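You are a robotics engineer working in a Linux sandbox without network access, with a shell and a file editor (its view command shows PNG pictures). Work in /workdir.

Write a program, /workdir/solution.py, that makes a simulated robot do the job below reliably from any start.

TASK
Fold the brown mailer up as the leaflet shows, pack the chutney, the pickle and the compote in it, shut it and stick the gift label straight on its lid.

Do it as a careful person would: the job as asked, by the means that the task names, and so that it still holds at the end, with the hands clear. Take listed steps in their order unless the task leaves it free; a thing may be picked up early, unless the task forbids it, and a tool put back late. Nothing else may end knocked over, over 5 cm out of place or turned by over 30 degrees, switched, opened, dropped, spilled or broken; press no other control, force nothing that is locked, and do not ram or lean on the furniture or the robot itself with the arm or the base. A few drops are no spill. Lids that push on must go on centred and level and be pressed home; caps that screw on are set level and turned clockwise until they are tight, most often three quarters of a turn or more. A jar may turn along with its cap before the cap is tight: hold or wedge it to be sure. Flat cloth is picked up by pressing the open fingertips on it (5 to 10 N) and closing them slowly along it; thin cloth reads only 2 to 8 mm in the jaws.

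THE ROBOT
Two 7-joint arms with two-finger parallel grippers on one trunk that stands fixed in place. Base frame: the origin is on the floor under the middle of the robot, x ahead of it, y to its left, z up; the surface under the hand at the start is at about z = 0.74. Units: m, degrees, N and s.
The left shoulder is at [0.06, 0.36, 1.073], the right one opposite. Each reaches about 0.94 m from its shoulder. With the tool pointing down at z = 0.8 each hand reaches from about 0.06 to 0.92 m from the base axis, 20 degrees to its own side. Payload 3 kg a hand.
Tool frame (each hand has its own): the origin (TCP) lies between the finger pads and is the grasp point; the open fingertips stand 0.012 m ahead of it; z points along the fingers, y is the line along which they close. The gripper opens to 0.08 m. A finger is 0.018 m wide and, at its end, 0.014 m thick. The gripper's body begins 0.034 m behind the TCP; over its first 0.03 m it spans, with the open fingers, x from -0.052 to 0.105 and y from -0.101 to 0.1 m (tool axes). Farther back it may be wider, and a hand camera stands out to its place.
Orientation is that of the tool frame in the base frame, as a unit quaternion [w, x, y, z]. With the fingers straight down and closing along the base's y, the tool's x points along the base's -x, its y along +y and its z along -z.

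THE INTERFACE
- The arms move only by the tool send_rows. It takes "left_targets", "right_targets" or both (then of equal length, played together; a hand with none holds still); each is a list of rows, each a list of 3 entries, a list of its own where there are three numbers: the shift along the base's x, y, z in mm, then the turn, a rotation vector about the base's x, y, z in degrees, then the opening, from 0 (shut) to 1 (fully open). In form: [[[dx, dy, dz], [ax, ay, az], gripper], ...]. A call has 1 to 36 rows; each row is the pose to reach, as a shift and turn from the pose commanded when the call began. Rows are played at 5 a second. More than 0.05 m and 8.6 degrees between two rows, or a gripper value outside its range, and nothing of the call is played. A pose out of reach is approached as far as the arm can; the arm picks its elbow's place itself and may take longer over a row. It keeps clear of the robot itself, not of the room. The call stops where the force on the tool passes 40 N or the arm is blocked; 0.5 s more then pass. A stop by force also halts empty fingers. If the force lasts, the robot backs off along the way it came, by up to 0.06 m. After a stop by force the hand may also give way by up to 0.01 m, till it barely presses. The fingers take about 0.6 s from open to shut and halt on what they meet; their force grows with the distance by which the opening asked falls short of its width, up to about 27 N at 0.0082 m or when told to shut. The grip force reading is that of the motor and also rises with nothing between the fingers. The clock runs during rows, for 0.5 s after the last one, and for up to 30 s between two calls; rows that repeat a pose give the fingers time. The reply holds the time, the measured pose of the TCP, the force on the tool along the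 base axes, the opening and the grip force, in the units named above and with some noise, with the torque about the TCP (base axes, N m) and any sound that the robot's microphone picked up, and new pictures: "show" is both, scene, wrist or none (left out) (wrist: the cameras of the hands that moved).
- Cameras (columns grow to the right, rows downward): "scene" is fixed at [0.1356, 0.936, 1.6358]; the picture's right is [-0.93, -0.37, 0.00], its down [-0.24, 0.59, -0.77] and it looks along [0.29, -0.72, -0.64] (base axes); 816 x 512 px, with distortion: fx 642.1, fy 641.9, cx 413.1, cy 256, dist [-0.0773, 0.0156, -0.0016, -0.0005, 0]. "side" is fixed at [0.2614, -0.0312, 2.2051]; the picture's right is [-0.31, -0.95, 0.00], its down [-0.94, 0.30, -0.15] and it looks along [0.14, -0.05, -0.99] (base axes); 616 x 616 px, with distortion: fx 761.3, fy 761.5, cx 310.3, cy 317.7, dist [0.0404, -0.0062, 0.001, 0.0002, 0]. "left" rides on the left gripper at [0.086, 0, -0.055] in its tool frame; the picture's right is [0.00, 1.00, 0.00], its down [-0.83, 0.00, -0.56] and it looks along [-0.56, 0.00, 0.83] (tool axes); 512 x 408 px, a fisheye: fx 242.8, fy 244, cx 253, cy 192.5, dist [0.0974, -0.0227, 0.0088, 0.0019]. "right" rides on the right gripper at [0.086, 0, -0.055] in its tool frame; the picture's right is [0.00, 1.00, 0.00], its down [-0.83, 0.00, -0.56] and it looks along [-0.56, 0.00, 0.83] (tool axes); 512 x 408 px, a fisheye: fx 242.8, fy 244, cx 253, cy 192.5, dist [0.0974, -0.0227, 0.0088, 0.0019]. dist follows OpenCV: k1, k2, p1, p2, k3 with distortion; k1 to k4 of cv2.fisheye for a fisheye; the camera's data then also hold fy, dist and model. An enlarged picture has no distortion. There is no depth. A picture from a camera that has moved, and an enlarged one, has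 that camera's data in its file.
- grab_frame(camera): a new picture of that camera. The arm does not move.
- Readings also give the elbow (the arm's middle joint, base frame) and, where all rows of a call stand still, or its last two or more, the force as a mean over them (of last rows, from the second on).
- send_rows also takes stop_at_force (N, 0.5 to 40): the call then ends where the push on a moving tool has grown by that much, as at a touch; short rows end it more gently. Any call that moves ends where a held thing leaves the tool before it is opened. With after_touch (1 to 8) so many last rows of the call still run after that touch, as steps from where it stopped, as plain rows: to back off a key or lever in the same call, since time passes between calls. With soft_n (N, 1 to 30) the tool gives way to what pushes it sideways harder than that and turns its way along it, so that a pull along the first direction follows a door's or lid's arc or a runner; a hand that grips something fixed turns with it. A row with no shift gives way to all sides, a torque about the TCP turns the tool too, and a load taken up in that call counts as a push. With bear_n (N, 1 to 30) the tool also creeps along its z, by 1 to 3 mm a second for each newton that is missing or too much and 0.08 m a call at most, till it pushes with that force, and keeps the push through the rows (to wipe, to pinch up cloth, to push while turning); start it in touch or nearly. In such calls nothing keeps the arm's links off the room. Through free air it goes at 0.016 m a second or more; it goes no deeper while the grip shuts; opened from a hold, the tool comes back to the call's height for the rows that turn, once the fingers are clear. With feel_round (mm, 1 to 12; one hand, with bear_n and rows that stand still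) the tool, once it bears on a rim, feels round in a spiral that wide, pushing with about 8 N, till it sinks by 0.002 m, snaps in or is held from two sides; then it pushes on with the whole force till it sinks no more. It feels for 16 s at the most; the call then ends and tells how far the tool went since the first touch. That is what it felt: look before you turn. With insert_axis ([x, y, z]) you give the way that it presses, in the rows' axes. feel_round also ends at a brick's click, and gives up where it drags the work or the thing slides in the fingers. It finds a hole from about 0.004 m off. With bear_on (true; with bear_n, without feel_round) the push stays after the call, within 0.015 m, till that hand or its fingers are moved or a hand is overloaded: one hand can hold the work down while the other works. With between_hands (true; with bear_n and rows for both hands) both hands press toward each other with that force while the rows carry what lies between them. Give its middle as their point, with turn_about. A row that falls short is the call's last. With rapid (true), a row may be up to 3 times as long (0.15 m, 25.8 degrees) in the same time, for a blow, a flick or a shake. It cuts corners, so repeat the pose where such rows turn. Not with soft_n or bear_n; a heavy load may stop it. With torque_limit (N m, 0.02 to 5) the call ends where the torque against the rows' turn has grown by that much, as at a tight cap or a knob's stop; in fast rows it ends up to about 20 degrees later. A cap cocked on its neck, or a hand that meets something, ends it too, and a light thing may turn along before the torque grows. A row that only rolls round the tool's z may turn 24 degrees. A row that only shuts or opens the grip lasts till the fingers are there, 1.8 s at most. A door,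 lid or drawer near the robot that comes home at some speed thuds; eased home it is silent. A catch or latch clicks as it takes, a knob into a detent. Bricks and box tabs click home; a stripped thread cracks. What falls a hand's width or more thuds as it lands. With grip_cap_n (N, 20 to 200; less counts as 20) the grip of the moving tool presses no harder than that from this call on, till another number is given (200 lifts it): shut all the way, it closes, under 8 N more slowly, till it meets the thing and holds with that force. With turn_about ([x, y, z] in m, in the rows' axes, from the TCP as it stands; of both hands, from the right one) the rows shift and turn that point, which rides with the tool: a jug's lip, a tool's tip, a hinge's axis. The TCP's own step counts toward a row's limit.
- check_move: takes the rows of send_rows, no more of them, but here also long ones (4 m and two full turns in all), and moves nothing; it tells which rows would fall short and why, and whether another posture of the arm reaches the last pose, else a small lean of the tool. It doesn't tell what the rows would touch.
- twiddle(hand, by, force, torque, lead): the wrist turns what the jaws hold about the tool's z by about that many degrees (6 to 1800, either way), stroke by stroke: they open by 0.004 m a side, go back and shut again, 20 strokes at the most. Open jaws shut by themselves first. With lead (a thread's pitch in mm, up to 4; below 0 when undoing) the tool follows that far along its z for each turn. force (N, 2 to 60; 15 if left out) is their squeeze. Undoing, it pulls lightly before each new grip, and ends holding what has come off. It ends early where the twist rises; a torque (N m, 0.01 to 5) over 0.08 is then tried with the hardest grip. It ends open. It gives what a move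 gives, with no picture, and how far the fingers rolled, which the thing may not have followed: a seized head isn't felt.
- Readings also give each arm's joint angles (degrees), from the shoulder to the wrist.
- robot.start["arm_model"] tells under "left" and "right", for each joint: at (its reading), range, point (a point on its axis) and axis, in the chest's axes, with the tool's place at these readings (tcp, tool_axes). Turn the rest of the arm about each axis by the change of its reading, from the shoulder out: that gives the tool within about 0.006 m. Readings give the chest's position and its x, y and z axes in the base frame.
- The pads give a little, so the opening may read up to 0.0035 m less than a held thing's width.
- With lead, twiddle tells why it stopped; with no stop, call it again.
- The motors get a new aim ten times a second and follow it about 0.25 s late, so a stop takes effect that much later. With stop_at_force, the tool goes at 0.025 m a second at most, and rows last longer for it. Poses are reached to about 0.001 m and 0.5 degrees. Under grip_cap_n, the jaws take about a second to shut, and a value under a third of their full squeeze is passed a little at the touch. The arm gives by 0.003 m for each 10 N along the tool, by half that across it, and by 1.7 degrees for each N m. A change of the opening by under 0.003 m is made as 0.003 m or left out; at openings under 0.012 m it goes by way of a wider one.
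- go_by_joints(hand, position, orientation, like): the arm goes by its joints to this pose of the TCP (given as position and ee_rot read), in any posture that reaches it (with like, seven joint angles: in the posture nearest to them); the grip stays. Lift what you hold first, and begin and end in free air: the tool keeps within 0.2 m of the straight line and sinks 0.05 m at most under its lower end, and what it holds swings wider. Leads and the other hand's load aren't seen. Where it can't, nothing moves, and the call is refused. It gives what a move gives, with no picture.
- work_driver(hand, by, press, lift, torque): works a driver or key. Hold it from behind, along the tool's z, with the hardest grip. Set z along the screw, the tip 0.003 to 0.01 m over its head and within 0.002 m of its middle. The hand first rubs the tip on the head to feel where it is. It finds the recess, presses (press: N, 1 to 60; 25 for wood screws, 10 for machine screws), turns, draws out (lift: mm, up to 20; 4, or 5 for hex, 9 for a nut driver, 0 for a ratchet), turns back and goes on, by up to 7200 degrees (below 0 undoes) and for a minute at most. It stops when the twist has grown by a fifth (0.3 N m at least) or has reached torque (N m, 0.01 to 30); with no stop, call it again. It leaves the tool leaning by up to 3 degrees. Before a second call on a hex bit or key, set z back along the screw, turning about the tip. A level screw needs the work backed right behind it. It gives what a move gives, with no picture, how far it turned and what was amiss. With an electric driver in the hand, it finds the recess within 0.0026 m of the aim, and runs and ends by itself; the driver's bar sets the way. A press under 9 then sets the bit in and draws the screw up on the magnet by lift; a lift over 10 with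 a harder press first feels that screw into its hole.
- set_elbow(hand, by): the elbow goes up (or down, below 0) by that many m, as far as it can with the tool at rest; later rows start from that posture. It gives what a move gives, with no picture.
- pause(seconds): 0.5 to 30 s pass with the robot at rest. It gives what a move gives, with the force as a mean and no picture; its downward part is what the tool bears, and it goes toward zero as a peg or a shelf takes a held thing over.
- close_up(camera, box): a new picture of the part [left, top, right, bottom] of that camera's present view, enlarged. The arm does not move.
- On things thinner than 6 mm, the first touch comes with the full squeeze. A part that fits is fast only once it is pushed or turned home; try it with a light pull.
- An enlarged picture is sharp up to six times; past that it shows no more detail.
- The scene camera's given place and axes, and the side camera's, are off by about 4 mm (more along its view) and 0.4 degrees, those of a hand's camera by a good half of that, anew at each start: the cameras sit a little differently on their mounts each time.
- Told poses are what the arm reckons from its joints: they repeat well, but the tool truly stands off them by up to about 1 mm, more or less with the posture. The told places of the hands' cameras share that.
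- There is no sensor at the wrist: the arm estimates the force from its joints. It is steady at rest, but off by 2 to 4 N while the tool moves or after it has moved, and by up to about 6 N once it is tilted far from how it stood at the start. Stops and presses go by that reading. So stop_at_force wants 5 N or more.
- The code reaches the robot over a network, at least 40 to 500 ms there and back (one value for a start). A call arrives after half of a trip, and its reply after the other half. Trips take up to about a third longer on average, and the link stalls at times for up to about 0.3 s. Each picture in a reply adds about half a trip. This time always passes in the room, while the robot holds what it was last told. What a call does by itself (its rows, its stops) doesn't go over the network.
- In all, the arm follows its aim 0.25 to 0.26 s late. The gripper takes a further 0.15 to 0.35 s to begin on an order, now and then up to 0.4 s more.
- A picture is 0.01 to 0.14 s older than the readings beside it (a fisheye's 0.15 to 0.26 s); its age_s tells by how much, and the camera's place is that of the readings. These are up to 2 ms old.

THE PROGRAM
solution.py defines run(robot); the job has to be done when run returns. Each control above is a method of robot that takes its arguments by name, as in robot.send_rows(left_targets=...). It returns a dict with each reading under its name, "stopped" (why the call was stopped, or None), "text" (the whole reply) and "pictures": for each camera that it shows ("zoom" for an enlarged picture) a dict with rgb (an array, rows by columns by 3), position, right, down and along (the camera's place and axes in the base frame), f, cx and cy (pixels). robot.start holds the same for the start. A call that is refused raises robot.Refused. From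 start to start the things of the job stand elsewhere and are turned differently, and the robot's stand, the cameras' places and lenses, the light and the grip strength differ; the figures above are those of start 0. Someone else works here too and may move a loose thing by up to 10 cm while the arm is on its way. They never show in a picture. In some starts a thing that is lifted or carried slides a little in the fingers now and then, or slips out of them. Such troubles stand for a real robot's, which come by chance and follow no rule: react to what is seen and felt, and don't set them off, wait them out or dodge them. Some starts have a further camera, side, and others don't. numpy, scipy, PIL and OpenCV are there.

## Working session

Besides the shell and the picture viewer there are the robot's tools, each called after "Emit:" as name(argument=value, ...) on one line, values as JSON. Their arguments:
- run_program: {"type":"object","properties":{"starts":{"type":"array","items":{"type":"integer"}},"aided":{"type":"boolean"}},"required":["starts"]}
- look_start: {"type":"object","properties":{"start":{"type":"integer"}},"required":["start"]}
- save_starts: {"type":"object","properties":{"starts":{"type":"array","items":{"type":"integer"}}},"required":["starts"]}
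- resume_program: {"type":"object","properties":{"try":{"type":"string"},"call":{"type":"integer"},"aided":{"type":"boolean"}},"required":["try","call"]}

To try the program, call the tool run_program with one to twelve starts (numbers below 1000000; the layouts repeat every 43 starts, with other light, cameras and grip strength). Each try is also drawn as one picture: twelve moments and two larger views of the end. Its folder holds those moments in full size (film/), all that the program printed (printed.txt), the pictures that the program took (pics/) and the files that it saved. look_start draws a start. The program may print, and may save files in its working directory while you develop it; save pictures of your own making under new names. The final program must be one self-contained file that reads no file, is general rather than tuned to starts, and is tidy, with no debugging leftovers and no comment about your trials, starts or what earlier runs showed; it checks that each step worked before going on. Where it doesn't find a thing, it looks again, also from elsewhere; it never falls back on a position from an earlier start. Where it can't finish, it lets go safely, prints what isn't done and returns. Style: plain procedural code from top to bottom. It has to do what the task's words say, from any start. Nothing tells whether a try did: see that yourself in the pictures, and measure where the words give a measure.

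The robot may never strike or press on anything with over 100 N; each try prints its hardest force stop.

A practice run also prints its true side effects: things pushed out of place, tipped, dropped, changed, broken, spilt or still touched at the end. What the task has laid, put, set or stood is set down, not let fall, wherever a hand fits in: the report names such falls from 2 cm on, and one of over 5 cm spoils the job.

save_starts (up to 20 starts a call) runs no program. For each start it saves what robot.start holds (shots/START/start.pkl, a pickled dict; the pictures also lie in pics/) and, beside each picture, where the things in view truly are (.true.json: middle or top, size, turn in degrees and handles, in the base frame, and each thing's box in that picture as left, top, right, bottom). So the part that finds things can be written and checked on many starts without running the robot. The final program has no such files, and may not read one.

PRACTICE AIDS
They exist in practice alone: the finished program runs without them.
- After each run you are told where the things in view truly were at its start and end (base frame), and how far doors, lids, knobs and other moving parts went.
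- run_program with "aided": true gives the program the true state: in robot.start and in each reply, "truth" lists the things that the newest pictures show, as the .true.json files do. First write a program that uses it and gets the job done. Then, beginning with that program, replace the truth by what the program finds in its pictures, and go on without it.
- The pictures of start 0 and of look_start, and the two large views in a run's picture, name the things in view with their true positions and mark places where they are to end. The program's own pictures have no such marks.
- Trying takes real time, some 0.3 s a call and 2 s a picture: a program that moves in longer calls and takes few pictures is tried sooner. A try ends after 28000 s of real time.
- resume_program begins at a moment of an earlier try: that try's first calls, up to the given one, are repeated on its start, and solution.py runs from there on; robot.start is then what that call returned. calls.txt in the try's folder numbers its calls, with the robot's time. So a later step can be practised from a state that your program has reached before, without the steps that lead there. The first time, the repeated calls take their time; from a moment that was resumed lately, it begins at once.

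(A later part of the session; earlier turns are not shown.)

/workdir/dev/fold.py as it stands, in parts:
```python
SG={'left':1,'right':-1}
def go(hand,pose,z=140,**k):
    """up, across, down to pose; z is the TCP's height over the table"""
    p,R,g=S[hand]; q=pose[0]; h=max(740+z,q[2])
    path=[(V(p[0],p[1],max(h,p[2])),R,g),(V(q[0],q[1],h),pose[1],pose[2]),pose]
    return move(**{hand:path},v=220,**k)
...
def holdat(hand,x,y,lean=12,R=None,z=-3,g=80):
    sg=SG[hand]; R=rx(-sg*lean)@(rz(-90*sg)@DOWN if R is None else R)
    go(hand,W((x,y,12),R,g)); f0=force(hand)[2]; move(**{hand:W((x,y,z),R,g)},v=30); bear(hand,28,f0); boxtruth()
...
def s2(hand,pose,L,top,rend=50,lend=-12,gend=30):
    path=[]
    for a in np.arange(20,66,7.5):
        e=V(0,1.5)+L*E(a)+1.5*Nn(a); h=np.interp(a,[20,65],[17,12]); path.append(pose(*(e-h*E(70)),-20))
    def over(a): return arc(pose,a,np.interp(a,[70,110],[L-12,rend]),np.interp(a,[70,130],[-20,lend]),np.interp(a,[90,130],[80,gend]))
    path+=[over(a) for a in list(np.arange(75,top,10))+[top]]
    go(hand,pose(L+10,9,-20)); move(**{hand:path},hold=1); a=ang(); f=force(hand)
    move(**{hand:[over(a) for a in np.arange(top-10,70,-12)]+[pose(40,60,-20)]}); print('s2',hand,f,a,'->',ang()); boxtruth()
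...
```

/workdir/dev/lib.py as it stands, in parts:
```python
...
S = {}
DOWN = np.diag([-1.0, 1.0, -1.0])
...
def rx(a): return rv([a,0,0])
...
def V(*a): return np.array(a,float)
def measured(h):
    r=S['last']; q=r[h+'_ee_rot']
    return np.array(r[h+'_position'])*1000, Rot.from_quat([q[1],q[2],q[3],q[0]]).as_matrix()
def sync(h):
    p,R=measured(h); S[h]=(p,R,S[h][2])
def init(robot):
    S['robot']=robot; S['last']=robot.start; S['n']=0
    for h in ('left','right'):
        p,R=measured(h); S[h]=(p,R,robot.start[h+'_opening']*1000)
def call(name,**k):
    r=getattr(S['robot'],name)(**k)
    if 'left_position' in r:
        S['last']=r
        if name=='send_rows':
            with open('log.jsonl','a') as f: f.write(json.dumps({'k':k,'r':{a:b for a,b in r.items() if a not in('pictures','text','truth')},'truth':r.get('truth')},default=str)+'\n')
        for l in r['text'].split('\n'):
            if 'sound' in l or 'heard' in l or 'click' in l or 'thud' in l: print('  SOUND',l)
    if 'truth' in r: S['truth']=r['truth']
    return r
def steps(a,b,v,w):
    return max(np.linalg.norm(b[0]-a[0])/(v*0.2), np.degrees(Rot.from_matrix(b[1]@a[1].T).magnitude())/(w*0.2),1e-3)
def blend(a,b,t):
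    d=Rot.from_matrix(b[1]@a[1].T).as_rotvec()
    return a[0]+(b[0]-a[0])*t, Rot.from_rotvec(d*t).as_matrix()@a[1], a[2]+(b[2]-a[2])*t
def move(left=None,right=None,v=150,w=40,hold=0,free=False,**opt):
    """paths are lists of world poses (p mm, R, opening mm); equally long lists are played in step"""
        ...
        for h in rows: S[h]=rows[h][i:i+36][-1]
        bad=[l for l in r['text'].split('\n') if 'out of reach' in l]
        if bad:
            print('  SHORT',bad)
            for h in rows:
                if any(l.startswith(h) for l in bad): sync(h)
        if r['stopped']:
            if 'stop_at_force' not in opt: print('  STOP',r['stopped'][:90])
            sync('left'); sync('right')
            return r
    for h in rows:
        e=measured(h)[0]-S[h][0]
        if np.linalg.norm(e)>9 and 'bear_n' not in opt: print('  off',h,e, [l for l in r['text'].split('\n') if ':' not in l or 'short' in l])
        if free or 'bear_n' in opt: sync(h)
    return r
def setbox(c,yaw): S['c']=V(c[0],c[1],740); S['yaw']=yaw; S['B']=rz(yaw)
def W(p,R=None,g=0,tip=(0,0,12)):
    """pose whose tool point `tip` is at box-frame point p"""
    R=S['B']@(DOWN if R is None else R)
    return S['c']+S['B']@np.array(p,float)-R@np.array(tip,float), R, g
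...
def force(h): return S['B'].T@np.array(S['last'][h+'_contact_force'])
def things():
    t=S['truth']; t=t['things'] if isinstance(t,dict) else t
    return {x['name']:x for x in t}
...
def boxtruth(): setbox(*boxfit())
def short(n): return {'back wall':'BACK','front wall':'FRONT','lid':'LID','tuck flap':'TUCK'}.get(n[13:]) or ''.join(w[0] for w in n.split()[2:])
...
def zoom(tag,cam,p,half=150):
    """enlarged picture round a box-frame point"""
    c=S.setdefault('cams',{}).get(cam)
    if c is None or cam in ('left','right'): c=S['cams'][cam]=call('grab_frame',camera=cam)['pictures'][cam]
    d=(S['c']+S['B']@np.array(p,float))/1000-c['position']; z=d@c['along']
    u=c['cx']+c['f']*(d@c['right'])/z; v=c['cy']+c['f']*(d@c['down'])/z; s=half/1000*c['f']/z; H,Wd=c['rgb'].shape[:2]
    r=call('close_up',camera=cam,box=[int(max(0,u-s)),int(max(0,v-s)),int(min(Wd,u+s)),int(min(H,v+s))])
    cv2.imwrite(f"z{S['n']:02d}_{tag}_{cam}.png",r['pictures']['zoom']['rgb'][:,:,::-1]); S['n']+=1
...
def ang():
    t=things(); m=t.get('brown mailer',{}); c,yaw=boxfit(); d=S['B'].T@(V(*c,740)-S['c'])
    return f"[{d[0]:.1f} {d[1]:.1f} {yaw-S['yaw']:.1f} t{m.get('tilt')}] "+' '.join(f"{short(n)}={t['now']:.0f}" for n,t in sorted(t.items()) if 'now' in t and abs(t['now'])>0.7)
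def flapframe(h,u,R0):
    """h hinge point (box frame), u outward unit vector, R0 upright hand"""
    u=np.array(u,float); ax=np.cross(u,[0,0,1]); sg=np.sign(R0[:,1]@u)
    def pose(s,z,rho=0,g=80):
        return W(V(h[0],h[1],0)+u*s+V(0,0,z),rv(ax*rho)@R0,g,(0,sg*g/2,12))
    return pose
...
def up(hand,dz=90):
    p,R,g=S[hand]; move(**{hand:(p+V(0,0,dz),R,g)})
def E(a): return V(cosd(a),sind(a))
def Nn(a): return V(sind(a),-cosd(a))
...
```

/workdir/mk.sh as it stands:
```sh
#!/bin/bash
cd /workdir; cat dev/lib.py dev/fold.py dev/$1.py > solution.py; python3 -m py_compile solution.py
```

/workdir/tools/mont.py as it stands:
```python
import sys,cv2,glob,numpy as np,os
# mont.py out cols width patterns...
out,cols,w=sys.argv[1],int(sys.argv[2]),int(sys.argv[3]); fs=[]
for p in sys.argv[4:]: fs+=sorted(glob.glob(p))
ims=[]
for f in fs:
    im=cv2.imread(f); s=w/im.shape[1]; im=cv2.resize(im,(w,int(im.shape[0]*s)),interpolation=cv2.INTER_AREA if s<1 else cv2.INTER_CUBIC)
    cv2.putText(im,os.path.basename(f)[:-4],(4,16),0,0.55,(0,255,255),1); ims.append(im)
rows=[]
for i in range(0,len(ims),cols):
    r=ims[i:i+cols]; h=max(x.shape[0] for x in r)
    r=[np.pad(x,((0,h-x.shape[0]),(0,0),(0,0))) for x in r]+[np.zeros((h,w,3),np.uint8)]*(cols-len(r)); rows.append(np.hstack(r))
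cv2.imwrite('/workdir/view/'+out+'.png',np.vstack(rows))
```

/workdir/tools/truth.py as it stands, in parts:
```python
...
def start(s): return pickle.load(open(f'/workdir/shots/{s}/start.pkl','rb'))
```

Emit:
resume_program(try="024_start12", call=29, aided=true)

```text
start 12: the program ran to its end; ended at 93 s after 14 calls; force stops 0; side effects: jam box left inner is still touched; picture: runs/025_start12/film.png
truly, at the start (base frame, m): brown mailer middle [0.461, -0.05, 0.741], turned -81.0 degrees; chutney middle [0.749, 0.117, 0.762], turned -11.0 degrees; brown mailer inside top [0.465, -0.05, 0.743], turned -81.0 degrees; pickle middle [0.563, 0.342, 0.762], turned -173.0 degrees; compote middle [0.644, 0.242, 0.762], turned -111.0 degrees; gift label middle [0.583, -0.459, 0.815], turned -76.0 degrees; brown mailer left inner wall middle [0.426, 0.165, 0.742], turned to 0.0 degrees (shut 90.0, open 0.0); brown mailer left back ear middle [0.538, 0.099, 0.742], turned to 0.0 degrees (shut 90.0, open 0.0); brown mailer left wall top middle [0.432, 0.128, 0.742], turned to 0.0 degrees (shut 90.0, open 0.0); brown mailer left outer wall middle [0.438, 0.091, 0.742], turned to 0.0 degrees (shut 90.0, open 0.0); brown mailer right wall top middle [0.491, -0.229, 0.742], turned to 0.0 degrees (shut 90.0, open 0.0); brown mailer right outer wall middle [0.485, -0.191, 0.742], turned to 0.0 degrees (shut 90.0, open 0.0); brown mailer right inner wall middle [0.497, -0.265, 0.742], turned to 0.0 degrees (shut 90.0, open 0.0); brown mailer left lid wing middle [0.64, 0.104, 0.742], turned to 0.0 degrees (shut 90.0, open 0.0); brown mailer right front ear middle [0.385, -0.2, 0.741], turned to 0.0 degrees (shut 90.0, open 0.0); brown mailer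 right back ear middle [0.582, -0.167, 0.742], turned to 0.0 degrees (shut 90.0, open 0.0)
truly, at the end (base frame, m): brown mailer middle [0.472, -0.051, 0.742], turned -80.0 degrees; chutney middle [0.749, 0.125, 0.762], turned -7.0 degrees; brown mailer inside top [0.476, -0.05, 0.743], turned -80.0 degrees; pickle middle [0.563, 0.342, 0.762], turned -173.0 degrees; compote middle [0.644, 0.242, 0.762], turned -111.0 degrees; gift label middle [0.583, -0.459, 0.815], turned -76.0 degrees; brown mailer left inner wall middle [0.433, 0.163, 0.741], turned to 0.2 degrees (shut 90.0, open 0.0); brown mailer left wall top middle [0.439, 0.127, 0.741], turned to -0.1 degrees (shut 90.0, open 0.0); brown mailer front wall middle [0.397, -0.065, 0.774], turned to 72.6 degrees (shut 90.0, open 0.0); brown mailer left outer wall middle [0.446, 0.089, 0.742], turned to -0.0 degrees (shut 90.0, open 0.0); brown mailer right front ear middle [0.421, -0.198, 0.773], turned to -1.3 degrees (shut 90.0, open 0.0); brown mailer left back ear middle [0.546, 0.1, 0.742], turned to 1.0 degrees (shut 90.0, open 0.0); brown mailer left front ear middle [0.372, 0.068, 0.773], turned to -1.3 degrees (shut 90.0, open 0.0); brown mailer right outer wall middle [0.498, -0.192, 0.742], turned to 0.0 degrees (shut 90.0, open 0.0); brown mailer right wall top middle [0.505, -0.229, 0.742], turned to -0.1 degrees (shut 90.0, open 0.0); brown mailer right back ear middle [0.589, -0.136, 0.772], turned to 90.8 degrees (shut 90.0, open 0.0)
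truly, parts that move: brown mailer left inner wall turns from 90 (shut) to 0 (open) degrees: 0 at the start, 0 to 0.2 on the way, 0.2 at the end; brown mailer left back ear turns from 90 (shut) to 0 (open) degrees: 0 at the start, 0 to 1 on the way, 1 at the end; brown mailer left wall top turns from 90 (shut) to 0 (open) degrees: 0 at the start, -0.2 to 0 on the way, -0.1 at the end; brown mailer left outer wall turns from 90 (shut) to 0 (open) degrees: 0 at the start, -0.2 to 0 on the way, -0 at the end; brown mailer right wall top turns from 90 (shut) to 0 (open) degrees: 0 at the start, -0.1 to 4.7 on the way, -0.1 at the end; brown mailer right outer wall turns from 90 (shut) to 0 (open) degrees: 0 at the start, 0 to 0.3 on the way, 0 at the end; brown mailer right inner wall turns from 90 (shut) to 0 (open) degrees: 0 at the start, 0 to 59.7 on the way, 26.1 at the end; brown mailer left lid wing turns from 90 (shut) to 0 (open) degrees: 0 at the start, 0 to 0.1 on the way, 0.1 at the end
['', '', 'i', '', '', '', 'liw', 'lwt', 'FRONT', 'low', 'rfe', 'lbe', 'lfe', 'row', 'rwt', 'rbe']
[0.0 0.0 0.0 t0] FRONT=64 lbe=1 rbe=91
back [-2.1 -0.2 -0.5 t0] FRONT=47 lbe=1 rbe=91 -> [-2.1 -0.2 -0.5 t0] FRONT=49 lbe=1 rbe=91
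s2 right [-1.4  0.5  6. ] [-1.0 -0.2 -0.2 t0] FRONT=135 lbe=1 rbe=91 -> [-1.1 -0.2 -0.3 t0] FRONT=70 lbe=1 lfe=-1 rbe=91 rfe=-1
back [-3.2 -0.1 -0.8 t0] FRONT=32 lbe=1 lfe=-1 rfe=-1 riw=26 -> [-3.2 -0.1 -0.8 t0] FRONT=53 lbe=1 lfe=-1 rbe=91 rfe=-1
s2 right [-0.9  0.1  4. ] [-1.7 -0.3 -0.5 t0] FRONT=135 lbe=1 lfe=-1 rbe=91 rfe=-1 -> [-1.6 -0.3 -0.5 t0] FRONT=73 lbe=1 lfe=-1 rbe=91 rfe=-1
```

```bash
cd /workdir
cat > dev/e14.py <<'EOF'
def ch(th,sm,d): return V(108.5,1.5)+69*E(th)+7*E(th+0.12*sm)+d*E(th+sm)+1.5*Nn(th+sm)
def fingerA(sg,y,z,g,lean=0,outer=False):
    return W((0,sg*y,z),rx(-sg*lean)@DOWN,g,(0,-sg*(g/2+(14 if outer else 0)),12))
def run(robot):
    init(robot); call('grab_frame',camera='side'); boxtruth(); print(ang())
    up('right',40); holdat('right',0,-170,25)
    call('grab_frame',camera='side'); print([short(n) for n in things()])
    h='left'; sg=1
    s2(h,flapframe((0,184.5),(0,1,0),DOWN),66,140)
    go(h,fingerA(sg,225,48,70,5,True))
    move(**{h:[fingerA(sg,*ch(0,105,48),70,5,True)]}); print('A',force(h),ang())
    for seg in ((10,20,30),(40,50,60),(70,80,88)):
        move(**{h:[fingerA(sg,*ch(t,105-t/9,50),70,5,True) for t in seg]}); print(seg[-1],force(h),ang())
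    for sm,d,g in ((105,42,48),(130,45,40),(150,50,31)):
        move(**{h:fingerA(sg,*ch(90,sm,d),g)},v=60); print(sm,force(h),ang())
    for g,z in ((20,33),(13,33),(0,33),(0,30),(0,27),(0,24)):
        move(**{h:W((0,sg*(110.5-max(g,10)/2),z),DOWN,g)},v=60,hold=2); print(g,z,force(h),S['last'][h+'_opening'],ang())
    p,R,_=S[h]; move(**{h:(p,R,40)},hold=3); print('open',ang()); up(h); print('end',ang())
    zoom('a','scene',(0,100,30),130)
EOF
./mk.sh e14
```

```text
(no output)
```

Emit:
resume_program(try="024_start12", call=54, aided=true)

```text
start 12: the program ran to its end; ended at 158 s after 27 calls; force stops 1, the hardest at 40 N; side effects: jam box right side is still touched; picture: runs/026_start12/film.png
truly, at the start (base frame, m): brown mailer middle [0.461, -0.05, 0.741], turned -81.0 degrees; chutney middle [0.749, 0.117, 0.762], turned -11.0 degrees; brown mailer inside top [0.465, -0.05, 0.743], turned -81.0 degrees; pickle middle [0.563, 0.342, 0.762], turned -173.0 degrees; compote middle [0.644, 0.242, 0.762], turned -111.0 degrees; gift label middle [0.583, -0.459, 0.815], turned -76.0 degrees; brown mailer left inner wall middle [0.426, 0.165, 0.742], turned to 0.0 degrees (shut 90.0, open 0.0); brown mailer left back ear middle [0.538, 0.099, 0.742], turned to 0.0 degrees (shut 90.0, open 0.0); brown mailer left wall top middle [0.432, 0.128, 0.742], turned to 0.0 degrees (shut 90.0, open 0.0); brown mailer left outer wall middle [0.438, 0.091, 0.742], turned to 0.0 degrees (shut 90.0, open 0.0); brown mailer right wall top middle [0.491, -0.229, 0.742], turned to 0.0 degrees (shut 90.0, open 0.0); brown mailer right outer wall middle [0.485, -0.191, 0.742], turned to 0.0 degrees (shut 90.0, open 0.0); brown mailer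 right inner wall middle [0.497, -0.265, 0.742], turned to 0.0 degrees (shut 90.0, open 0.0); brown mailer left lid wing middle [0.64, 0.104, 0.742], turned to 0.0 degrees (shut 90.0, open 0.0); brown mailer right front ear middle [0.385, -0.2, 0.741], turned to 0.0 degrees (shut 90.0, open 0.0); brown mailer right back ear middle [0.582, -0.167, 0.742], turned to 0.0 degrees (shut 90.0, open 0.0)
truly, at the end (base frame, m): brown mailer middle [0.484, -0.051, 0.742], turned -78.0 degrees; chutney middle [0.748, 0.133, 0.762], turned -5.0 degrees; brown mailer inside top [0.488, -0.05, 0.743], turned -78.0 degrees; pickle middle [0.563, 0.342, 0.762], turned -173.0 degrees; compote middle [0.644, 0.242, 0.762], turned -111.0 degrees; gift label middle [0.583, -0.459, 0.815], turned -76.0 degrees; brown mailer right wall top middle [0.523, -0.228, 0.741], turned to 1.0 degrees (shut 90.0, open 0.0); brown mailer right outer wall middle [0.515, -0.191, 0.741], turned to -0.1 degrees (shut 90.0, open 0.0); brown mailer right inner wall middle [0.53, -0.261, 0.757], turned to 25.4 degrees (shut 90.0, open 0.0); brown mailer right front ear middle [0.433, -0.2, 0.771], turned to -6.9 degrees (shut 90.0, open 0.0); brown mailer left front ear middle [0.413, 0.039, 0.783], turned to 92.8 degrees (shut 90.0, open 0.0); brown mailer right back ear middle [0.604, -0.132, 0.772], turned to 90.7 degrees (shut 90.0, open 0.0); brown mailer left outer wall middle [0.453, 0.089, 0.742], turned to 0.0 degrees (shut 90.0, open 0.0); brown mailer left inner wall middle [0.442, 0.142, 0.773], turned to 65.3 degrees (shut 90.0, open 0.0); brown mailer left back ear middle [0.559, 0.072, 0.772], turned to 91.0 degrees (shut 90.0, open 0.0); brown mailer left wall top middle [0.445, 0.126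, 0.742], turned to 0.3 degrees (shut 90.0, open 0.0)
truly, parts that move: brown mailer left inner wall turns from 90 (shut) to 0 (open) degrees: 0 at the start, -0.2 to 129.3 on the way, 65.3 at the end; brown mailer left back ear turns from 90 (shut) to 0 (open) degrees: 0 at the start, 0 to 172 on the way, 91 at the end; brown mailer left wall top turns from 90 (shut) to 0 (open) degrees: 0 at the start, -0.2 to 11.4 on the way, 0.3 at the end; brown mailer left outer wall turns from 90 (shut) to 0 (open) degrees: 0 at the start, -0.2 to 4.8 on the way, 0 at the end; brown mailer right wall top turns from 90 (shut) to 0 (open) degrees: 0 at the start, -0.1 to 1.2 on the way, 1 at the end; brown mailer right outer wall turns from 90 (shut) to 0 (open) degrees: 0 at the start, -0.1 to 0.3 on the way, -0.1 at the end; brown mailer right inner wall turns from 90 (shut) to 0 (open) degrees: 0 at the start, 0 to 26.2 on the way, 25.4 at the end; brown mailer left lid wing turns from 90 (shut) to 0 (open) degrees: 0 at the start, 0 to 1.2 on the way, 1.1 at the end
[0.0 0.0 0.0 t0] lbe=91 lfe=93 liw=27 rbe=91 rfe=-7 riw=25
  off right [ -2.8   2.7 -10.1] []
  STOP stopped in row 7 (right hand): the force on the tool passed its limit at 40 N (the reading
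  off right [-0.8  2.3  9.2] []
  off right [-0.8  2.3 11.2] []
['', '', 'i', '', '', '', 'rwt', 'row', 'riw', 'liw', 'lwt', 'rfe', 'low', 'rbe', 'lfe', 'lbe']
s2 left [-1.2  2.5  0.8] [0.6 -0.2 -0.2 t0] lbe=91 lfe=93 liw=129 low=5 lwt=11 rbe=91 rfe=-7 riw=25 rwt=1 -> [0.6 -0.2 -0.2 t0] lbe=91 lfe=93 liw=65 lwt=1 rbe=91 rfe=-7 riw=25 rwt=1
A [1.  1.6 0. ] [0.1 -0.2 0.0 t0] lbe=91 lfe=93 liw=99 lwt=5 rbe=91 rfe=-7 riw=25 rwt=1
30 [-0.2  0.1  0.1] [0.4 -0.1 -0.1 t0] lbe=91 lfe=93 liw=65 rbe=91 rfe=-7 riw=25 rwt=1
60 [-0.3  0.6  0.2] [0.4 -0.1 -0.1 t0] lbe=91 lfe=93 liw=65 rbe=91 rfe=-7 riw=25 rwt=1
88 [-0.2  1.   0.5] [0.4 -0.1 -0.1 t0] lbe=91 lfe=93 liw=65 rbe=91 rfe=-7 riw=25 rwt=1
105 [-0.7  1.6 -0.2] [0.4 -0.1 -0.1 t0] lbe=91 lfe=93 liw=65 rbe=91 rfe=-7 riw=25 rwt=1
130 [-0.8  1.4  0.3] [0.4 -0.1 -0.1 t0] lbe=91 lfe=93 liw=65 rbe=91 rfe=-7 riw=25 rwt=1
150 [-0.6  0.1  0.1] [0.4 -0.1 -0.1 t0] lbe=91 lfe=93 liw=65 rbe=91 rfe=-7 riw=25 rwt=1
20 33 [ 0.1 -0.2 -0.3] 0.0201 [0.4 -0.1 -0.1 t0] lbe=91 lfe=93 liw=65 rbe=91 rfe=-7 riw=25 rwt=1
13 33 [-0.8 -0.   0. ] 0.0129 [0.4 -0.1 -0.1 t0] lbe=91 lfe=93 liw=65 rbe=91 rfe=-7 riw=25 rwt=1
0 33 [-0.3 -0.1  0.9] 0.0 [0.4 -0.1 -0.1 t0] lbe=91 lfe=93 liw=65 rbe=91 rfe=-7 riw=25 rwt=1
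0 30 [-0.2  0.4  0.1] 0.0 [0.4 -0.1 -0.1 t0] lbe=91 lfe=93 liw=65 rbe=91 rfe=-7 riw=25 rwt=1
0 27 [-0.4  0.4  0.2] 0.0 [0.4 -0.1 -0.1 t0] lbe=91 lfe=93 liw=65 rbe=91 rfe=-7 riw=25 rwt=1
0 24 [-1.   1.1  0.2] 0.0 [0.4 -0.1 -0.1 t0] lbe=91 lfe=93 liw=65 rbe=91 rfe=-7 riw=25 rwt=1
open [0.7 -0.2 -0.1 t0] lbe=91 lfe=93 liw=65 rbe=91 rfe=-7 riw=25 rwt=1
end [0.7 -0.2 -0.1 t0] lbe=91 lfe=93 liw=65 rbe=91 rfe=-7 riw=25 rwt=1
```

```bash
cd /workdir; for d in runs/01[5-9]* runs/02[0-3]*; do if grep -q "^pinch" $d/printed.txt; then echo $d; cat $d/printed.txt | cut -c1-170; fi; done | head -90
```

```text
runs/021_start12
['', '', 'i', '', '', '', 'riw', 'rwt', 'row', 'rbe', 'rfe', 'liw', 'lwt', 'low', '', 'rlw']
  edge [-0.3  9.   1.2]
  lift [-4.7  7.9 11.3] [0.3 -2.2 0.1 t0] liw=57 lwt=6
  rest [0.3 -2.2 0.1 t0] liw=25
s2 [-0.8  0.1 -0.8] [0.4 -2.1 0.1 t0] liw=34 low=2 lwt=4
s2 [-1.3  3.4  1. ] [0.7 -2.1 0.0 t0] liw=69 low=9 lwt=12
140 [0.1 3.1 0.7] [0.5 -2.1 0.1 t0] liw=126 low=7 lwt=11
180 [-0.1  1.1  4.7] [0.5 -2.1 0.1 t0] liw=154 lwt=19
rest [0.5 -2.1 0.1 t0] liw=80 lwt=6
pinch [-0.5  0.4  0.2] 0.003 [0.5 -2.1 0.1 t0] liw=84 lwt=6
45 [-1.6  3.9  1.4] [0.9 -2.2 0.1 t0] liw=46 low=41 lwt=4 rbe=1 rfe=1
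90 [-3.3  2.7 10.3] [0.9 -2.2 0.1 t0] liw=2 low=87 lwt=2 rbe=1 rfe=1
back [-1.1  4.4  4.6] [0.9 -2.2 0.1 t0] liw=44 low=43 lwt=5 rbe=1 rfe=1
rest [0.9 -2.2 0.1 t0] liw=44 low=40 lwt=5 rbe=1 rfe=1
(48, 90, 14, 54) [-0.2  0.3 -0.5] 0.054 [0.9 -2.2 0.1 t0] liw=44 low=40 lwt=5 rbe=1 rfe=1
(52, 66, 12, 54) [-0.5 11.7  7.7] 0.0546 [1.5 -3.2 0.0 t0] liw=55 low=39 lwt=7 rbe=1 rfe=1
  STOP stopped in row 4 (left hand): the force on the tool passed its limit at 41 N (the readings
(90, 58, 1.5, 45) [-0.3  2.8  3.5] 0.0468 [2.5 -11.5 0.7 t0] liw=54 low=56 lwt=6 rbe=1 rfe=1
(90, 30, 1.5, 32) [0.5 5.1 1.8] 0.033 [6.6 -62.5 2.2 t0] liw=108 low=15 lwt=10 rbe=1 rfe=1
(90, 30, 1.5, 20) [-0.7  0.3  1.7] 0.0201 [7.1 -68.5 2.0 t0] liw=97 low=12 lwt=8 rbe=1
(90, 30, 1.5, 12) [-0.4  0.2  1.3] 0.012 [7.2 -68.4 2.0 t0] liw=94 low=10 lwt=8 rbe=1
(90, 30, 1.5, 0) [1.4 0.5 1.4] 0.0087 [7.5 -68.2 1.8 t0] liw=92 low=10 lwt=8 rbe=1
end [7.3 -68.2 1.9 t0] liw=49 low=22 lwt=6 rbe=1
runs/022_start12
['', '', 'i', '', '', '', 'LID', 'TUCK', 'llw', 'BACK', 'rlw', 'lbe', 'rbe', 'low', 'row', 'lwt']
s1 right [-5.1  0.8  2.1] [18.7 -0.6 0.6 t0]  -> [18.6 -0.7 0.6 t0] 
s1 right [ 0.8 -6.5  0.5] [0.7 0.2 0.1 t0] rbe=65 -> [0.7 0.2 0.1 t0] rbe=30
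s2 right [-3.  -0.3 12.2] [0.1 0.0 0.0 t0] rbe=172 -> [0.1 -0.0 0.0 t0] rbe=91
s1 right [-2.5 -8.3  2.2] [0.4 0.7 0.1 t0] rbe=91 riw=58 rwt=6 -> [0.4 0.7 0.1 t0] rbe=91 riw=25
s2 right [-0.5 -1.3  2.7] [-0.0 0.0 0.0 t0] rbe=91 -> [-0.0 -0.0 -0.0 t0] rbe=91
ear [-1.3  0.9  0.2] [0.0 0.1 0.0 t0] riw=25
ear [ 0.2 -0.2  0.2] 0.0033 [0.0 0.1 0.0 t0] riw=25
ear rest [0.0 0.0 0.0 t0] rbe=91
ear [0.3 1.2 0.2] [0.6 0.1 -0.1 t0] rbe=91 riw=25
ear [-0.1  1.2  0.6] 0.003 [0.6 0.1 -0.1 t0] rbe=91 riw=25
ear rest [0.6 0.0 -0.1 t0] rbe=91 riw=25
s1 left [ 0.5 10.5  0.7] [1.3 -0.8 -0.3 t0] lbe=66 rbe=91 riw=25 -> [1.3 -0.9 -0.3 t0] lbe=30 rbe=91 riw=25
s2 left [-5.6  5.1 12.2] [0.0 0.1 -0.0 t0] lbe=172 rbe=91 rfe=1 riw=25 -> [0.0 0.1 -0.0 t0] lbe=91 rbe=91 rfe=1 riw=25
s1 left [-0.5 12.9  3.9] [0.2 -1.8 0.2 t0] lbe=91 liw=61 lwt=4 rbe=91 rfe=1 riw=25 -> [0.2 -1.7 0.2 t0] lbe=91 liw=27 rbe=91 rfe=1 riw=25
pinch [-1.6  0.1  3.7] 0.0027 [0.0 -0.0 -0.1 t0] lbe=91 liw=27 rbe=90 rlw=1
45 [ 4.9 -1.6  0.7] [-2.8 -0.8 -0.9 t0] BACK=39 lbe=91 liw=27 rbe=90 rlw=1
  off right [ 0.8 -2.8 10. ] []
90 [-2.7 -7.8 23.8] [-10.6 -0.3 -3.2 t0] BACK=70 lbe=91 liw=27 rbe=89 rlw=1
  off right [-0.7 -1.8  9. ] []
down [-8.6 -4.9 23.7] [-7.2 -0.1 -2.2 t0] BACK=79 lbe=91 liw=27 rbe=89 rlw=1
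runs/023_start12
['', '', 'i', '', '', '', '', 'riw', 'rwt', 'rfe', 'liw', 'row']
  off left [ 1.5 -0.4 11.3] []
  off left [ 1.5 -0.4 14.2] []
  off left [ 1.5 -0.4 15.3] []
s1 right [-5.8 -1.1  0.3] [7.4 -1.1 0.4 t0] FRONT=60 -> [7.3 -1.1 0.3 t0] FRONT=26
  off left [ 0.5  0.2 10.2] []
s1 right [ 0.2 -7.6  2.3] [0.2 -0.0 0.1 t0] rbe=65 -> [0.2 -0.0 0.1 t0] rbe=30
s2 right [-6.5 -2.6 14.7] [0.1 0.0 0.0 t0] rbe=172 -> [0.1 0.0 0.0 t0] rbe=91
s1 right [-1.1 -7.5  3.3] [0.1 0.3 -0.1 t0] rbe=91 riw=59 rwt=5 -> [0.1 0.3 -0.1 t0] rbe=91 riw=26
  STOP stopped in row 18 (right hand): the force on the tool passed its limit at 47 N (the readin
  STOP stopped in row 2 (right hand): the force on the tool passed its limit at 45 N (the reading
s2 right [-1.1  0.1  6.5] [11.6 -1.2 1.7 t0] FRONT=137 lbe=1 lfe=-4 rbe=91 rfe=-4 -> [15.1 -1.2 1.9 t0] FRONT=138 lbe=1 lfe=-5 rbe=91 rfe=-5
ear [-0.6 -0.9 -0.3] [53.9 35.4 1.2 t0] FRONT=85 lbe=1 lfe=-1 rfe=2 riw=26
ear [0.1 0.5 0.6] 0.0033 [55.5 44.8 -0.3 t0] FRONT=74 lbe=1 lfe=-1 rfe=1 riw=26
ear rest [57.1 44.6 0.0 t0] FRONT=74 lbe=1 lfe=-1 rfe=1 riw=26
ear [0.4 1.8 0.4] [3.0 -0.5 -0.4 t0] FRONT=71 lfe=132 rbe=91 rfe=-4 riw=26
ear [ 3.9 -0.2  1. ] 0.0105 [3.0 -0.6 -0.4 t1] FRONT=84 lfe=172 rbe=91 rfe=-16 riw=26 row=1
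ear rest [3.0 -0.6 -0.4 t1] FRONT=72 lfe=92 rbe=91 rfe=-3 riw=26 row=1
s1 left [-0.2  9.4  1.2] [1.1 -0.3 -0.3 t0] lbe=68 lfe=91 llw=1 rbe=91 rfe=-3 riw=26 -> [1.1 -0.4 -0.3 t0] lbe=32 llw=1 rbe=91 rfe=-3 riw=26
s2 left [-4.9  5.4 11.7] [0.0 0.1 -0.0 t0] lbe=172 llw=1 rbe=91 rfe=-3 riw=26 -> [-0.0 0.0 0.0 t0] lbe=91 llw=1 rbe=91 rfe=-3 riw=26
s1 left [-1.8 14.1  3.2] [0.5 -1.6 0.0 t0] lbe=91 lfe=91 liw=61 lwt=4 rbe=91 rfe=-3 riw=26 -> [0.5 -1.6 0.0 t0] lbe=91 lfe=91 liw=27 rbe=91 rfe=-3 riw=26
  SHORT ['right hand out of reach, approached as far as the arm can: row 13 (row 13: the arm is stretched; short by 0.006 m and 5.0 degrees)']
  SHORT ['right hand out of reach, approached as far as the arm can: row 1 (row 1: the arm is stretched; short by 0.021 m and 5.0 degrees)']
pinch [-1.8  0.6 -0.4] 0.0378 [-0.9 0.8 -0.0 t0] lfe=91 liw=27 rbe=91 rfe=-3 riw=26 rlw=1
  SHORT ['right hand out of reach, approached as far as the arm can: row 1 (row 1: the arm is stretched; short by 0.024 m and 5.0 degrees)']
stroke [-1.5  0.7  0.3] [-0.9 0.8 -0.0 t0] lfe=91 liw=27 rbe=91 rfe=-3 riw=26 rlw=1
loose [0.7 0.6 0.5] [-0.9 0.8 -0.0 t0] FRONT=70 liw=27 rbe=91 rfe=-3 riw=26 rlw=1
palm 39 [0.1 0.1 0.4] [-0.9 0.8 0.0 t0] FRONT=70 lfe=91 liw=27 rbe=91 rfe=-3 riw=26 rlw=1
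palm 34 [0.5 1.3 0.5] [-0.9 0.8 0.0 t0] FRONT=70 lfe=91 liw=27 rbe=91 rfe=-3 riw=26 rlw=1
palm 30 [0.8 1.1 0.5] [-0.9 0.8 0.0 t0] FRONT=70 lfe=91 liw=27 rbe=91 rfe=-3 riw=26 rlw=1
palm 27 [0.7 0.5 0.5] [-0.9 0.8 0.0 t0] FRONT=70 lfe=91 liw=27 rbe=91 rfe=-3 riw=26 rlw=1
held [0.7 0.5 0.5] [-0.9 0.8 0.0 t0] FRONT=70 lfe=91 liw=27 rbe=91 rfe=-3 riw=26 rlw=1
```

```bash
cd /workdir; python3 - <<'EOF'
s=open('dev/lib.py').read()
s=s.replace("""        p,R=measured(h); S[h]=(p,R,robot.start[h+'_opening']*1000)
""","""        p,R=measured(h); S[h]=(p,R,robot.start[h+'_opening']*1000)
    if robot.start['time_s']>0:
        import glob
        best=(2.0,None)
        for f in sorted(glob.glob('/workdir/runs/*/state.jsonl')):
            for l in open(f):
                j=json.loads(l); e=sum(np.linalg.norm(measured(h)[0]-j['m'][h]) for h in ('left','right'))+abs(j['t']-robot.start['time_s'])*0.2
                if e<best[0]: best=(e,j)
        print('resume match',best[0])
        if best[1]:
            for h in ('left','right'): S[h]=(np.array(best[1][h][0]),np.array(best[1][h][1]),best[1][h][2])
            if best[1]['c']: setbox(best[1]['c'],best[1]['yaw'])
def savestate():
    with open('state.jsonl','a') as f: f.write(json.dumps({'t':S['last']['time_s'],'m':{h:measured(h)[0].tolist() for h in ('left','right')},'c':S['c'].tolist() if 'c' in S else None,'yaw':S.get('yaw'),**{h:[S[h][0].tolist(),S[h][1].tolist(),float(S[h][2])] for h in ('left','right')}})+'\\n')
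""")
s=s.replace("""            sync('left'); sync('right')
            return r
""","""            sync('left'); sync('right'); savestate()
            return r
""")
s=s.replace("""        if free or 'bear_n' in opt: sync(h)
    return r""","""        if free or 'bear_n' in opt: sync(h)
    savestate()
    return r""")
s=s.replace("if np.linalg.norm(e)>9 and","if np.linalg.norm(e)>16 and")
open('dev/lib.py','w').write(s)
EOF
cat >> dev/fold.py <<'EOF'
def ch(th,sm,d): return V(108.5,1.5)+69*E(th)+7*E(th+0.13*sm)+d*E(th+sm)+1.5*Nn(th+sm)
def fingerA(sg,y,z,g,lean=0,outer=False):
    return W((0,sg*y,z),rx(-sg*lean)@DOWN,g,(0,-sg*(g/2+(14 if outer else 0)),12))
def carry(h,top=88):
    sg=SG[h]
    def pin(th,lean,g):
        q=V(108.5,1.5)+69*E(th)+7*E(th+0.13*(90+lean-th))+44*E(90+lean)
        return W((0,sg*q[0],q[1]),rx(sg*lean)@DOWN,g)
    go(h,pin(0,-4,50)); move(**{h:pin(0,-4,0)},hold=4); print('pinch',force(h),S['last'][h+'_opening'],ang())
    move(**{h:[pin(t,np.interp(t,[0,40,90],[-4,10,10]),0) for t in np.linspace(0,top,8)[1:]]}); print('carry',force(h),ang())
    move(**{h:[pin(t,10,0) for t in (75,60,45)]}); move(**{h:pin(45,10,50)},hold=2); up(h,40); print('carry rest',ang()); boxtruth()
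EOF
cat > dev/e14.py <<'EOF'
def claw(sg,th,dirn,d,lean):
    """finger A's inner corner on the inner wall, finger B's pad on the ridge"""
    a=ch(th,dirn-th,d); ridge=V(108.5,1.5)+69*E(th)+7*E(th+0.13*(dirn-th))
    g=(ridge-a)@E(-lean)+1.5
    g=max(g,(V(108.5,1.5)+69*E(th)-a)@E(-lean)+1.5)
    return fingerA(sg,*a,g,lean)
def run(robot):
    init(robot); call('grab_frame',camera='side'); boxtruth(); print(ang(),force('right'))
    h='left'; sg=1
    s2(h,flapframe((0,184.5),(0,1,0),DOWN),66,175)
    carry(h)
    go(h,fingerA(sg,190,100,70,5,True))
    move(**{h:[fingerA(sg,*ch(t,d-t,48),70,5,True) for t,d in ((45,100),(48,120),(50,140),(50,160))]}); print('A',force(h),ang())
    move(**{h:[fingerA(sg,*ch(50,130,46),70,5),fingerA(sg,*ch(50,150,46),70,10)]}); print('A',force(h),ang())
    move(**{h:claw(sg,50,200,46,10)},hold=2); print('claw',force(h),ang())
    for t in (65,78,88):
        move(**{h:claw(sg,t,200,46,10)}); print(t,force(h),ang())
    for dirn,d,lean in ((220,46,5),(240,50,0)):
        move(**{h:claw(sg,90,dirn,d,lean)},v=60); print(dirn,force(h),ang())
    for g,z in ((20,33),(13,33),(0,33),(0,30),(0,27),(0,24)):
        move(**{h:W((0,sg*(110.5-max(g,10)/2),z),DOWN,g)},v=60,hold=2); print(g,z,force(h),S['last'][h+'_opening'],ang())
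    p,R,_=S[h]; move(**{h:(p,R,40)},hold=3); print('open',ang()); up(h); print('end',ang())
    zoom('a','scene',(0,100,30),130)
EOF
./mk.sh e14; cat runs/026_start12/calls.txt | sed -n 53,66p
```

```text
53 120.0 s send_rows
54 121.3 s send_rows
55 121.4 s grab_frame
56 122.6 s send_rows
57 124.9 s send_rows
58 125.9 s send_rows
59 126.7 s send_rows
60 126.9 s grab_frame
61 129.2 s send_rows
62 133.0 s send_rows
63 135.0 s send_rows
64 137.0 s send_rows
65 138.0 s send_rows
66 140.0 s send_rows
```

Emit:
resume_program(try="026_start12", call=60, aided=true)

```text
start 12: the program ran to its end; ended at 170 s after 29 calls; force stops 12, the hardest at 61 N; side effects: jam box right side is still touched; picture: runs/027_start12/film.png
truly, at the start (base frame, m): brown mailer middle [0.461, -0.05, 0.741], turned -81.0 degrees; chutney middle [0.749, 0.117, 0.762], turned -11.0 degrees; brown mailer inside top [0.465, -0.05, 0.743], turned -81.0 degrees; pickle middle [0.563, 0.342, 0.762], turned -173.0 degrees; compote middle [0.644, 0.242, 0.762], turned -111.0 degrees; gift label middle [0.583, -0.459, 0.815], turned -76.0 degrees; brown mailer left inner wall middle [0.426, 0.165, 0.742], turned to 0.0 degrees (shut 90.0, open 0.0); brown mailer left back ear middle [0.538, 0.099, 0.742], turned to 0.0 degrees (shut 90.0, open 0.0); brown mailer left wall top middle [0.432, 0.128, 0.742], turned to 0.0 degrees (shut 90.0, open 0.0); brown mailer left outer wall middle [0.438, 0.091, 0.742], turned to 0.0 degrees (shut 90.0, open 0.0); brown mailer right wall top middle [0.491, -0.229, 0.742], turned to 0.0 degrees (shut 90.0, open 0.0); brown mailer right outer wall middle [0.485, -0.191, 0.742], turned to 0.0 degrees (shut 90.0, open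 0.0); brown mailer right inner wall middle [0.497, -0.265, 0.742], turned to 0.0 degrees (shut 90.0, open 0.0); brown mailer left lid wing middle [0.64, 0.104, 0.742], turned to 0.0 degrees (shut 90.0, open 0.0); brown mailer right front ear middle [0.385, -0.2, 0.741], turned to 0.0 degrees (shut 90.0, open 0.0); brown mailer right back ear middle [0.582, -0.167, 0.742], turned to 0.0 degrees (shut 90.0, open 0.0)
truly, at the end (base frame, m): brown mailer middle [0.492, -0.07, 0.741], turned -78.0 degrees; chutney middle [0.748, 0.133, 0.762], turned -5.0 degrees; brown mailer inside top [0.496, -0.069, 0.743], turned -78.0 degrees; pickle middle [0.563, 0.342, 0.762], turned -173.0 degrees; compote middle [0.644, 0.242, 0.762], turned -111.0 degrees; gift label middle [0.583, -0.459, 0.815], turned -76.0 degrees; brown mailer right outer wall middle [0.521, -0.21, 0.741], turned to -0.0 degrees (shut 90.0, open 0.0); brown mailer right wall top middle [0.529, -0.247, 0.742], turned to 0.5 degrees (shut 90.0, open 0.0); brown mailer right inner wall middle [0.536, -0.28, 0.756], turned to 25.1 degrees (shut 90.0, open 0.0); brown mailer right front ear middle [0.44, -0.218, 0.771], turned to -5.4 degrees (shut 90.0, open 0.0); brown mailer left inner wall middle [0.464, 0.066, 0.833], turned to 58.8 degrees (shut 90.0, open 0.0); brown mailer right back ear middle [0.611, -0.152, 0.772], turned to 90.0 degrees (shut 90.0, open 0.0); brown mailer left wall top middle [0.462, 0.078, 0.8], turned to 3.4 degrees (shut 90.0, open 0.0); brown mailer left front ear middle [0.422, 0.02, 0.783], turned to 94.6 degrees (shut 90.0, open 0.0); brown mailer left outer wall middle [0.466, 0.056, 0.769], turned to 53.5 degrees (shut 90.0, open 0.0); brown mailer left back ear middle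 [0.569, 0.053, 0.772], turned to 90.2 degrees (shut 90.0, open 0.0)
truly, parts that move: brown mailer left inner wall turns from 90 (shut) to 0 (open) degrees: 0 at the start, 0 to 154.3 on the way, 58.8 at the end; brown mailer left back ear turns from 90 (shut) to 0 (open) degrees: 0 at the start, 0 to 91.1 on the way, 90.2 at the end; brown mailer left wall top turns from 90 (shut) to 0 (open) degrees: 0 at the start, -3.4 to 23.6 on the way, 3.4 at the end; brown mailer left outer wall turns from 90 (shut) to 0 (open) degrees: 0 at the start, 0 to 96.9 on the way, 53.5 at the end; brown mailer right wall top turns from 90 (shut) to 0 (open) degrees: 0 at the start, 0 to 1.4 on the way, 0.5 at the end; brown mailer right outer wall turns from 90 (shut) to 0 (open) degrees: 0 at the start, -0.1 to 0.5 on the way, -0 at the end; brown mailer right inner wall turns from 90 (shut) to 0 (open) degrees: 0 at the start, 0 to 25.4 on the way, 25.1 at the end; brown mailer left lid wing turns from 90 (shut) to 0 (open) degrees: 0 at the start, 0 to 0 on the way, 0 at the end
45 N (the readings
A [-0.   2.3  4.9] [1.3 -1.6 -0.1 t0] lbe=91 lfe=112 liw=98 low=61 lwt=13 rbe=91 rfe=-6 riw=25 rwt=1
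  STOP stopped in row 2 (left hand): the force on the tool passed its limit at 54 N (the readings
claw [-0.2  2.6  6.8] [1.6 -2.5 0.1 t0] lbe=91 lfe=115 liw=100 low=60 lwt=13 rbe=91 rfe=-6 riw=25 rwt=1
  STOP stopped in row 1 (left hand): the force on the tool passed its limit at 43 N (the readings
65 [-1.6  1.4  4. ] [1.6 -2.9 0.1 t0] lbe=91 lfe=136 liw=97 low=73 lwt=13 rbe=91 rfe=-6 riw=25 rwt=1
78 [ 1.2 -1.7 16.3] [1.5 -4.0 0.2 t0] lbe=91 lfe=150 liw=96 low=79 lwt=13 rbe=91 rfe=-6 riw=25 rwt=1
88 [ 1.   5.  12.1] [1.0 -7.0 0.3 t0] lbe=91 lfe=165 liw=96 low=84 lwt=12 rbe=91 rfe=-6 riw=25 rwt=1
  STOP stopped in row 1 (left hand): the force on the tool passed its limit at 43 N (the readings
220 [-0.4  0.7  1.1] [2.0 -11.4 0.3 t0] lbe=91 lfe=160 liw=99 low=84 lwt=8 rbe=91 rfe=-6 riw=25 rwt=1
  STOP stopped in row 3 (left hand): the force on the tool passed its limit at 57 N (the readings
240 [0.7 2.  5.4] [2.8 -14.3 -0.4 t0] lbe=91 lfe=163 liw=110 low=87 lwt=-3 rbe=91 rfe=-6 riw=25 rwt=1
  STOP stopped in row 4 (left hand): the force on the tool passed its limit at 52 N (the readings
20 33 [-1.4  2.7  5.8] 0.0474 [2.3 -16.0 -0.6 t0] lbe=91 lfe=148 liw=99 low=86 lwt=7 rbe=91 rfe=-5 riw=25 rwt=1
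  STOP stopped in row 4 (left hand): the force on the tool passed its limit at 56 N (the readings
13 33 [-1.6  0.9  3.5] 0.0408 [2.7 -14.2 -1.1 t0] lbe=91 lfe=147 liw=98 low=89 lwt=7 rbe=90 rfe=-5 riw=25
  STOP stopped in row 4 (left hand): the force on the tool passed its limit at 54 N (the readings
0 33 [0.1 0.4 1.2] 0.0324 [3.1 -13.8 -1.5 t0] lbe=91 lfe=152 liw=100 low=90 lwt=4 rbe=90 rfe=-5 riw=25
  STOP stopped in row 3 (left hand): the force on the tool passed its limit at 52 N (the readings
0 30 [0.1 1.2 3.8] 0.0366 [2.6 -12.5 -1.6 t0] lbe=90 lfe=132 liw=95 low=91 lwt=6 rbe=90 rfe=-5 riw=25
  STOP stopped in row 4 (left hand): the force on the tool passed its limit at 58 N (the readings
0 27 [0.8 0.4 4.4] 0.0192 [3.9 -15.4 -1.2 t0] lbe=90 lfe=139 liw=99 low=94 lwt=2 rbe=90 rfe=-5 riw=25
  STOP stopped in row 3 (left hand): the force on the tool passed its limit at 61 N (the readings
0 24 [-0.6  2.   8.1] 0.033 [4.0 -17.9 -1.3 t0] lbe=90 lfe=129 liw=88 low=97 lwt=9 rbe=90 rfe=-5 riw=25
open [4.0 -17.9 -1.3 t0] lbe=90 lfe=121 liw=88 low=97 lwt=8 rbe=90 rfe=-5 riw=25
end [4.0 -19.6 -1.1 t0] lbe=90 lfe=95 liw=59 low=54 lwt=3 rbe=90 rfe=-5 riw=25
```

```bash
cd /workdir; head -14 runs/027_start12/printed.txt | cut -c1-200; python3 tools/mont.py m 3 540 'runs/027_start12/film/0[6-9]*' 'runs/027_start12/film/1*'; ls runs/027_start12/film
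```

```text
resume match 2.0
[0.0 0.0 0.0 t0] lbe=91 lfe=93 liw=27 rbe=91 rfe=-7 riw=25 rwt=1 [-8.9  5.2 31.2]
s2 left [-1.2  2.   4.5] [0.7 -0.4 -0.1 t0] lbe=91 lfe=93 liw=154 lwt=24 rbe=91 rfe=-7 riw=25 rwt=1 -> [0.8 -0.4 -0.2 t0] lbe=91 lfe=93 liw=81 lwt=8 rbe=91 rfe=-7 riw=25 rwt=1
pinch [-0.9  1.5 -0.8] 0.003 [0.3 -0.0 -0.1 t0] lbe=91 lfe=93 liw=79 lwt=7 rbe=91 rfe=-7 riw=25 rwt=1
carry [0.4 1.5 2.5] [0.3 -0.5 0.1 t0] lbe=91 lfe=93 liw=11 low=87 lwt=4 rbe=91 rfe=-6 riw=25 rwt=1
carry rest [-0.1 -0.6 0.2 t0] lbe=91 lfe=93 liw=50 low=40 lwt=6 rbe=91 rfe=-6 riw=25 rwt=1
A [0.4 0.8 1. ] [0.2 0.0 -0.1 t0] lbe=91 lfe=93 liw=99 low=47 lwt=12 rbe=91 rfe=-6 riw=25 rwt=1
  STOP stopped in row 2 (left hand): the force on the tool passed its limit at 45 N (the readings
A [-0.   2.3  4.9] [1.3 -1.6 -0.1 t0] lbe=91 lfe=112 liw=98 low=61 lwt=13 rbe=91 rfe=-6 riw=25 rwt=1
  STOP stopped in row 2 (left hand): the force on the tool passed its limit at 54 N (the readings
claw [-0.2  2.6  6.8] [1.6 -2.5 0.1 t0] lbe=91 lfe=115 liw=100 low=60 lwt=13 rbe=91 rfe=-6 riw=25 rwt=1
  STOP stopped in row 1 (left hand): the force on the tool passed its limit at 43 N (the readings
65 [-1.6  1.4  4. ] [1.6 -2.9 0.1 t0] lbe=91 lfe=136 liw=97 low=73 lwt=13 rbe=91 rfe=-6 riw=25 rwt=1
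78 [ 1.2 -1.7 16.3] [1.5 -4.0 0.2 t0] lbe=91 lfe=150 liw=96 low=79 lwt=13 rbe=91 rfe=-6 riw=25 rwt=1
00_120s.png
01_127s.png
02_127s.png
03_134s.png
04_143s.png
05_151s.png
06_151s.png
07_160s.png
08_170s.png
09_170s.png
10_170s.png
11_170s.png
```

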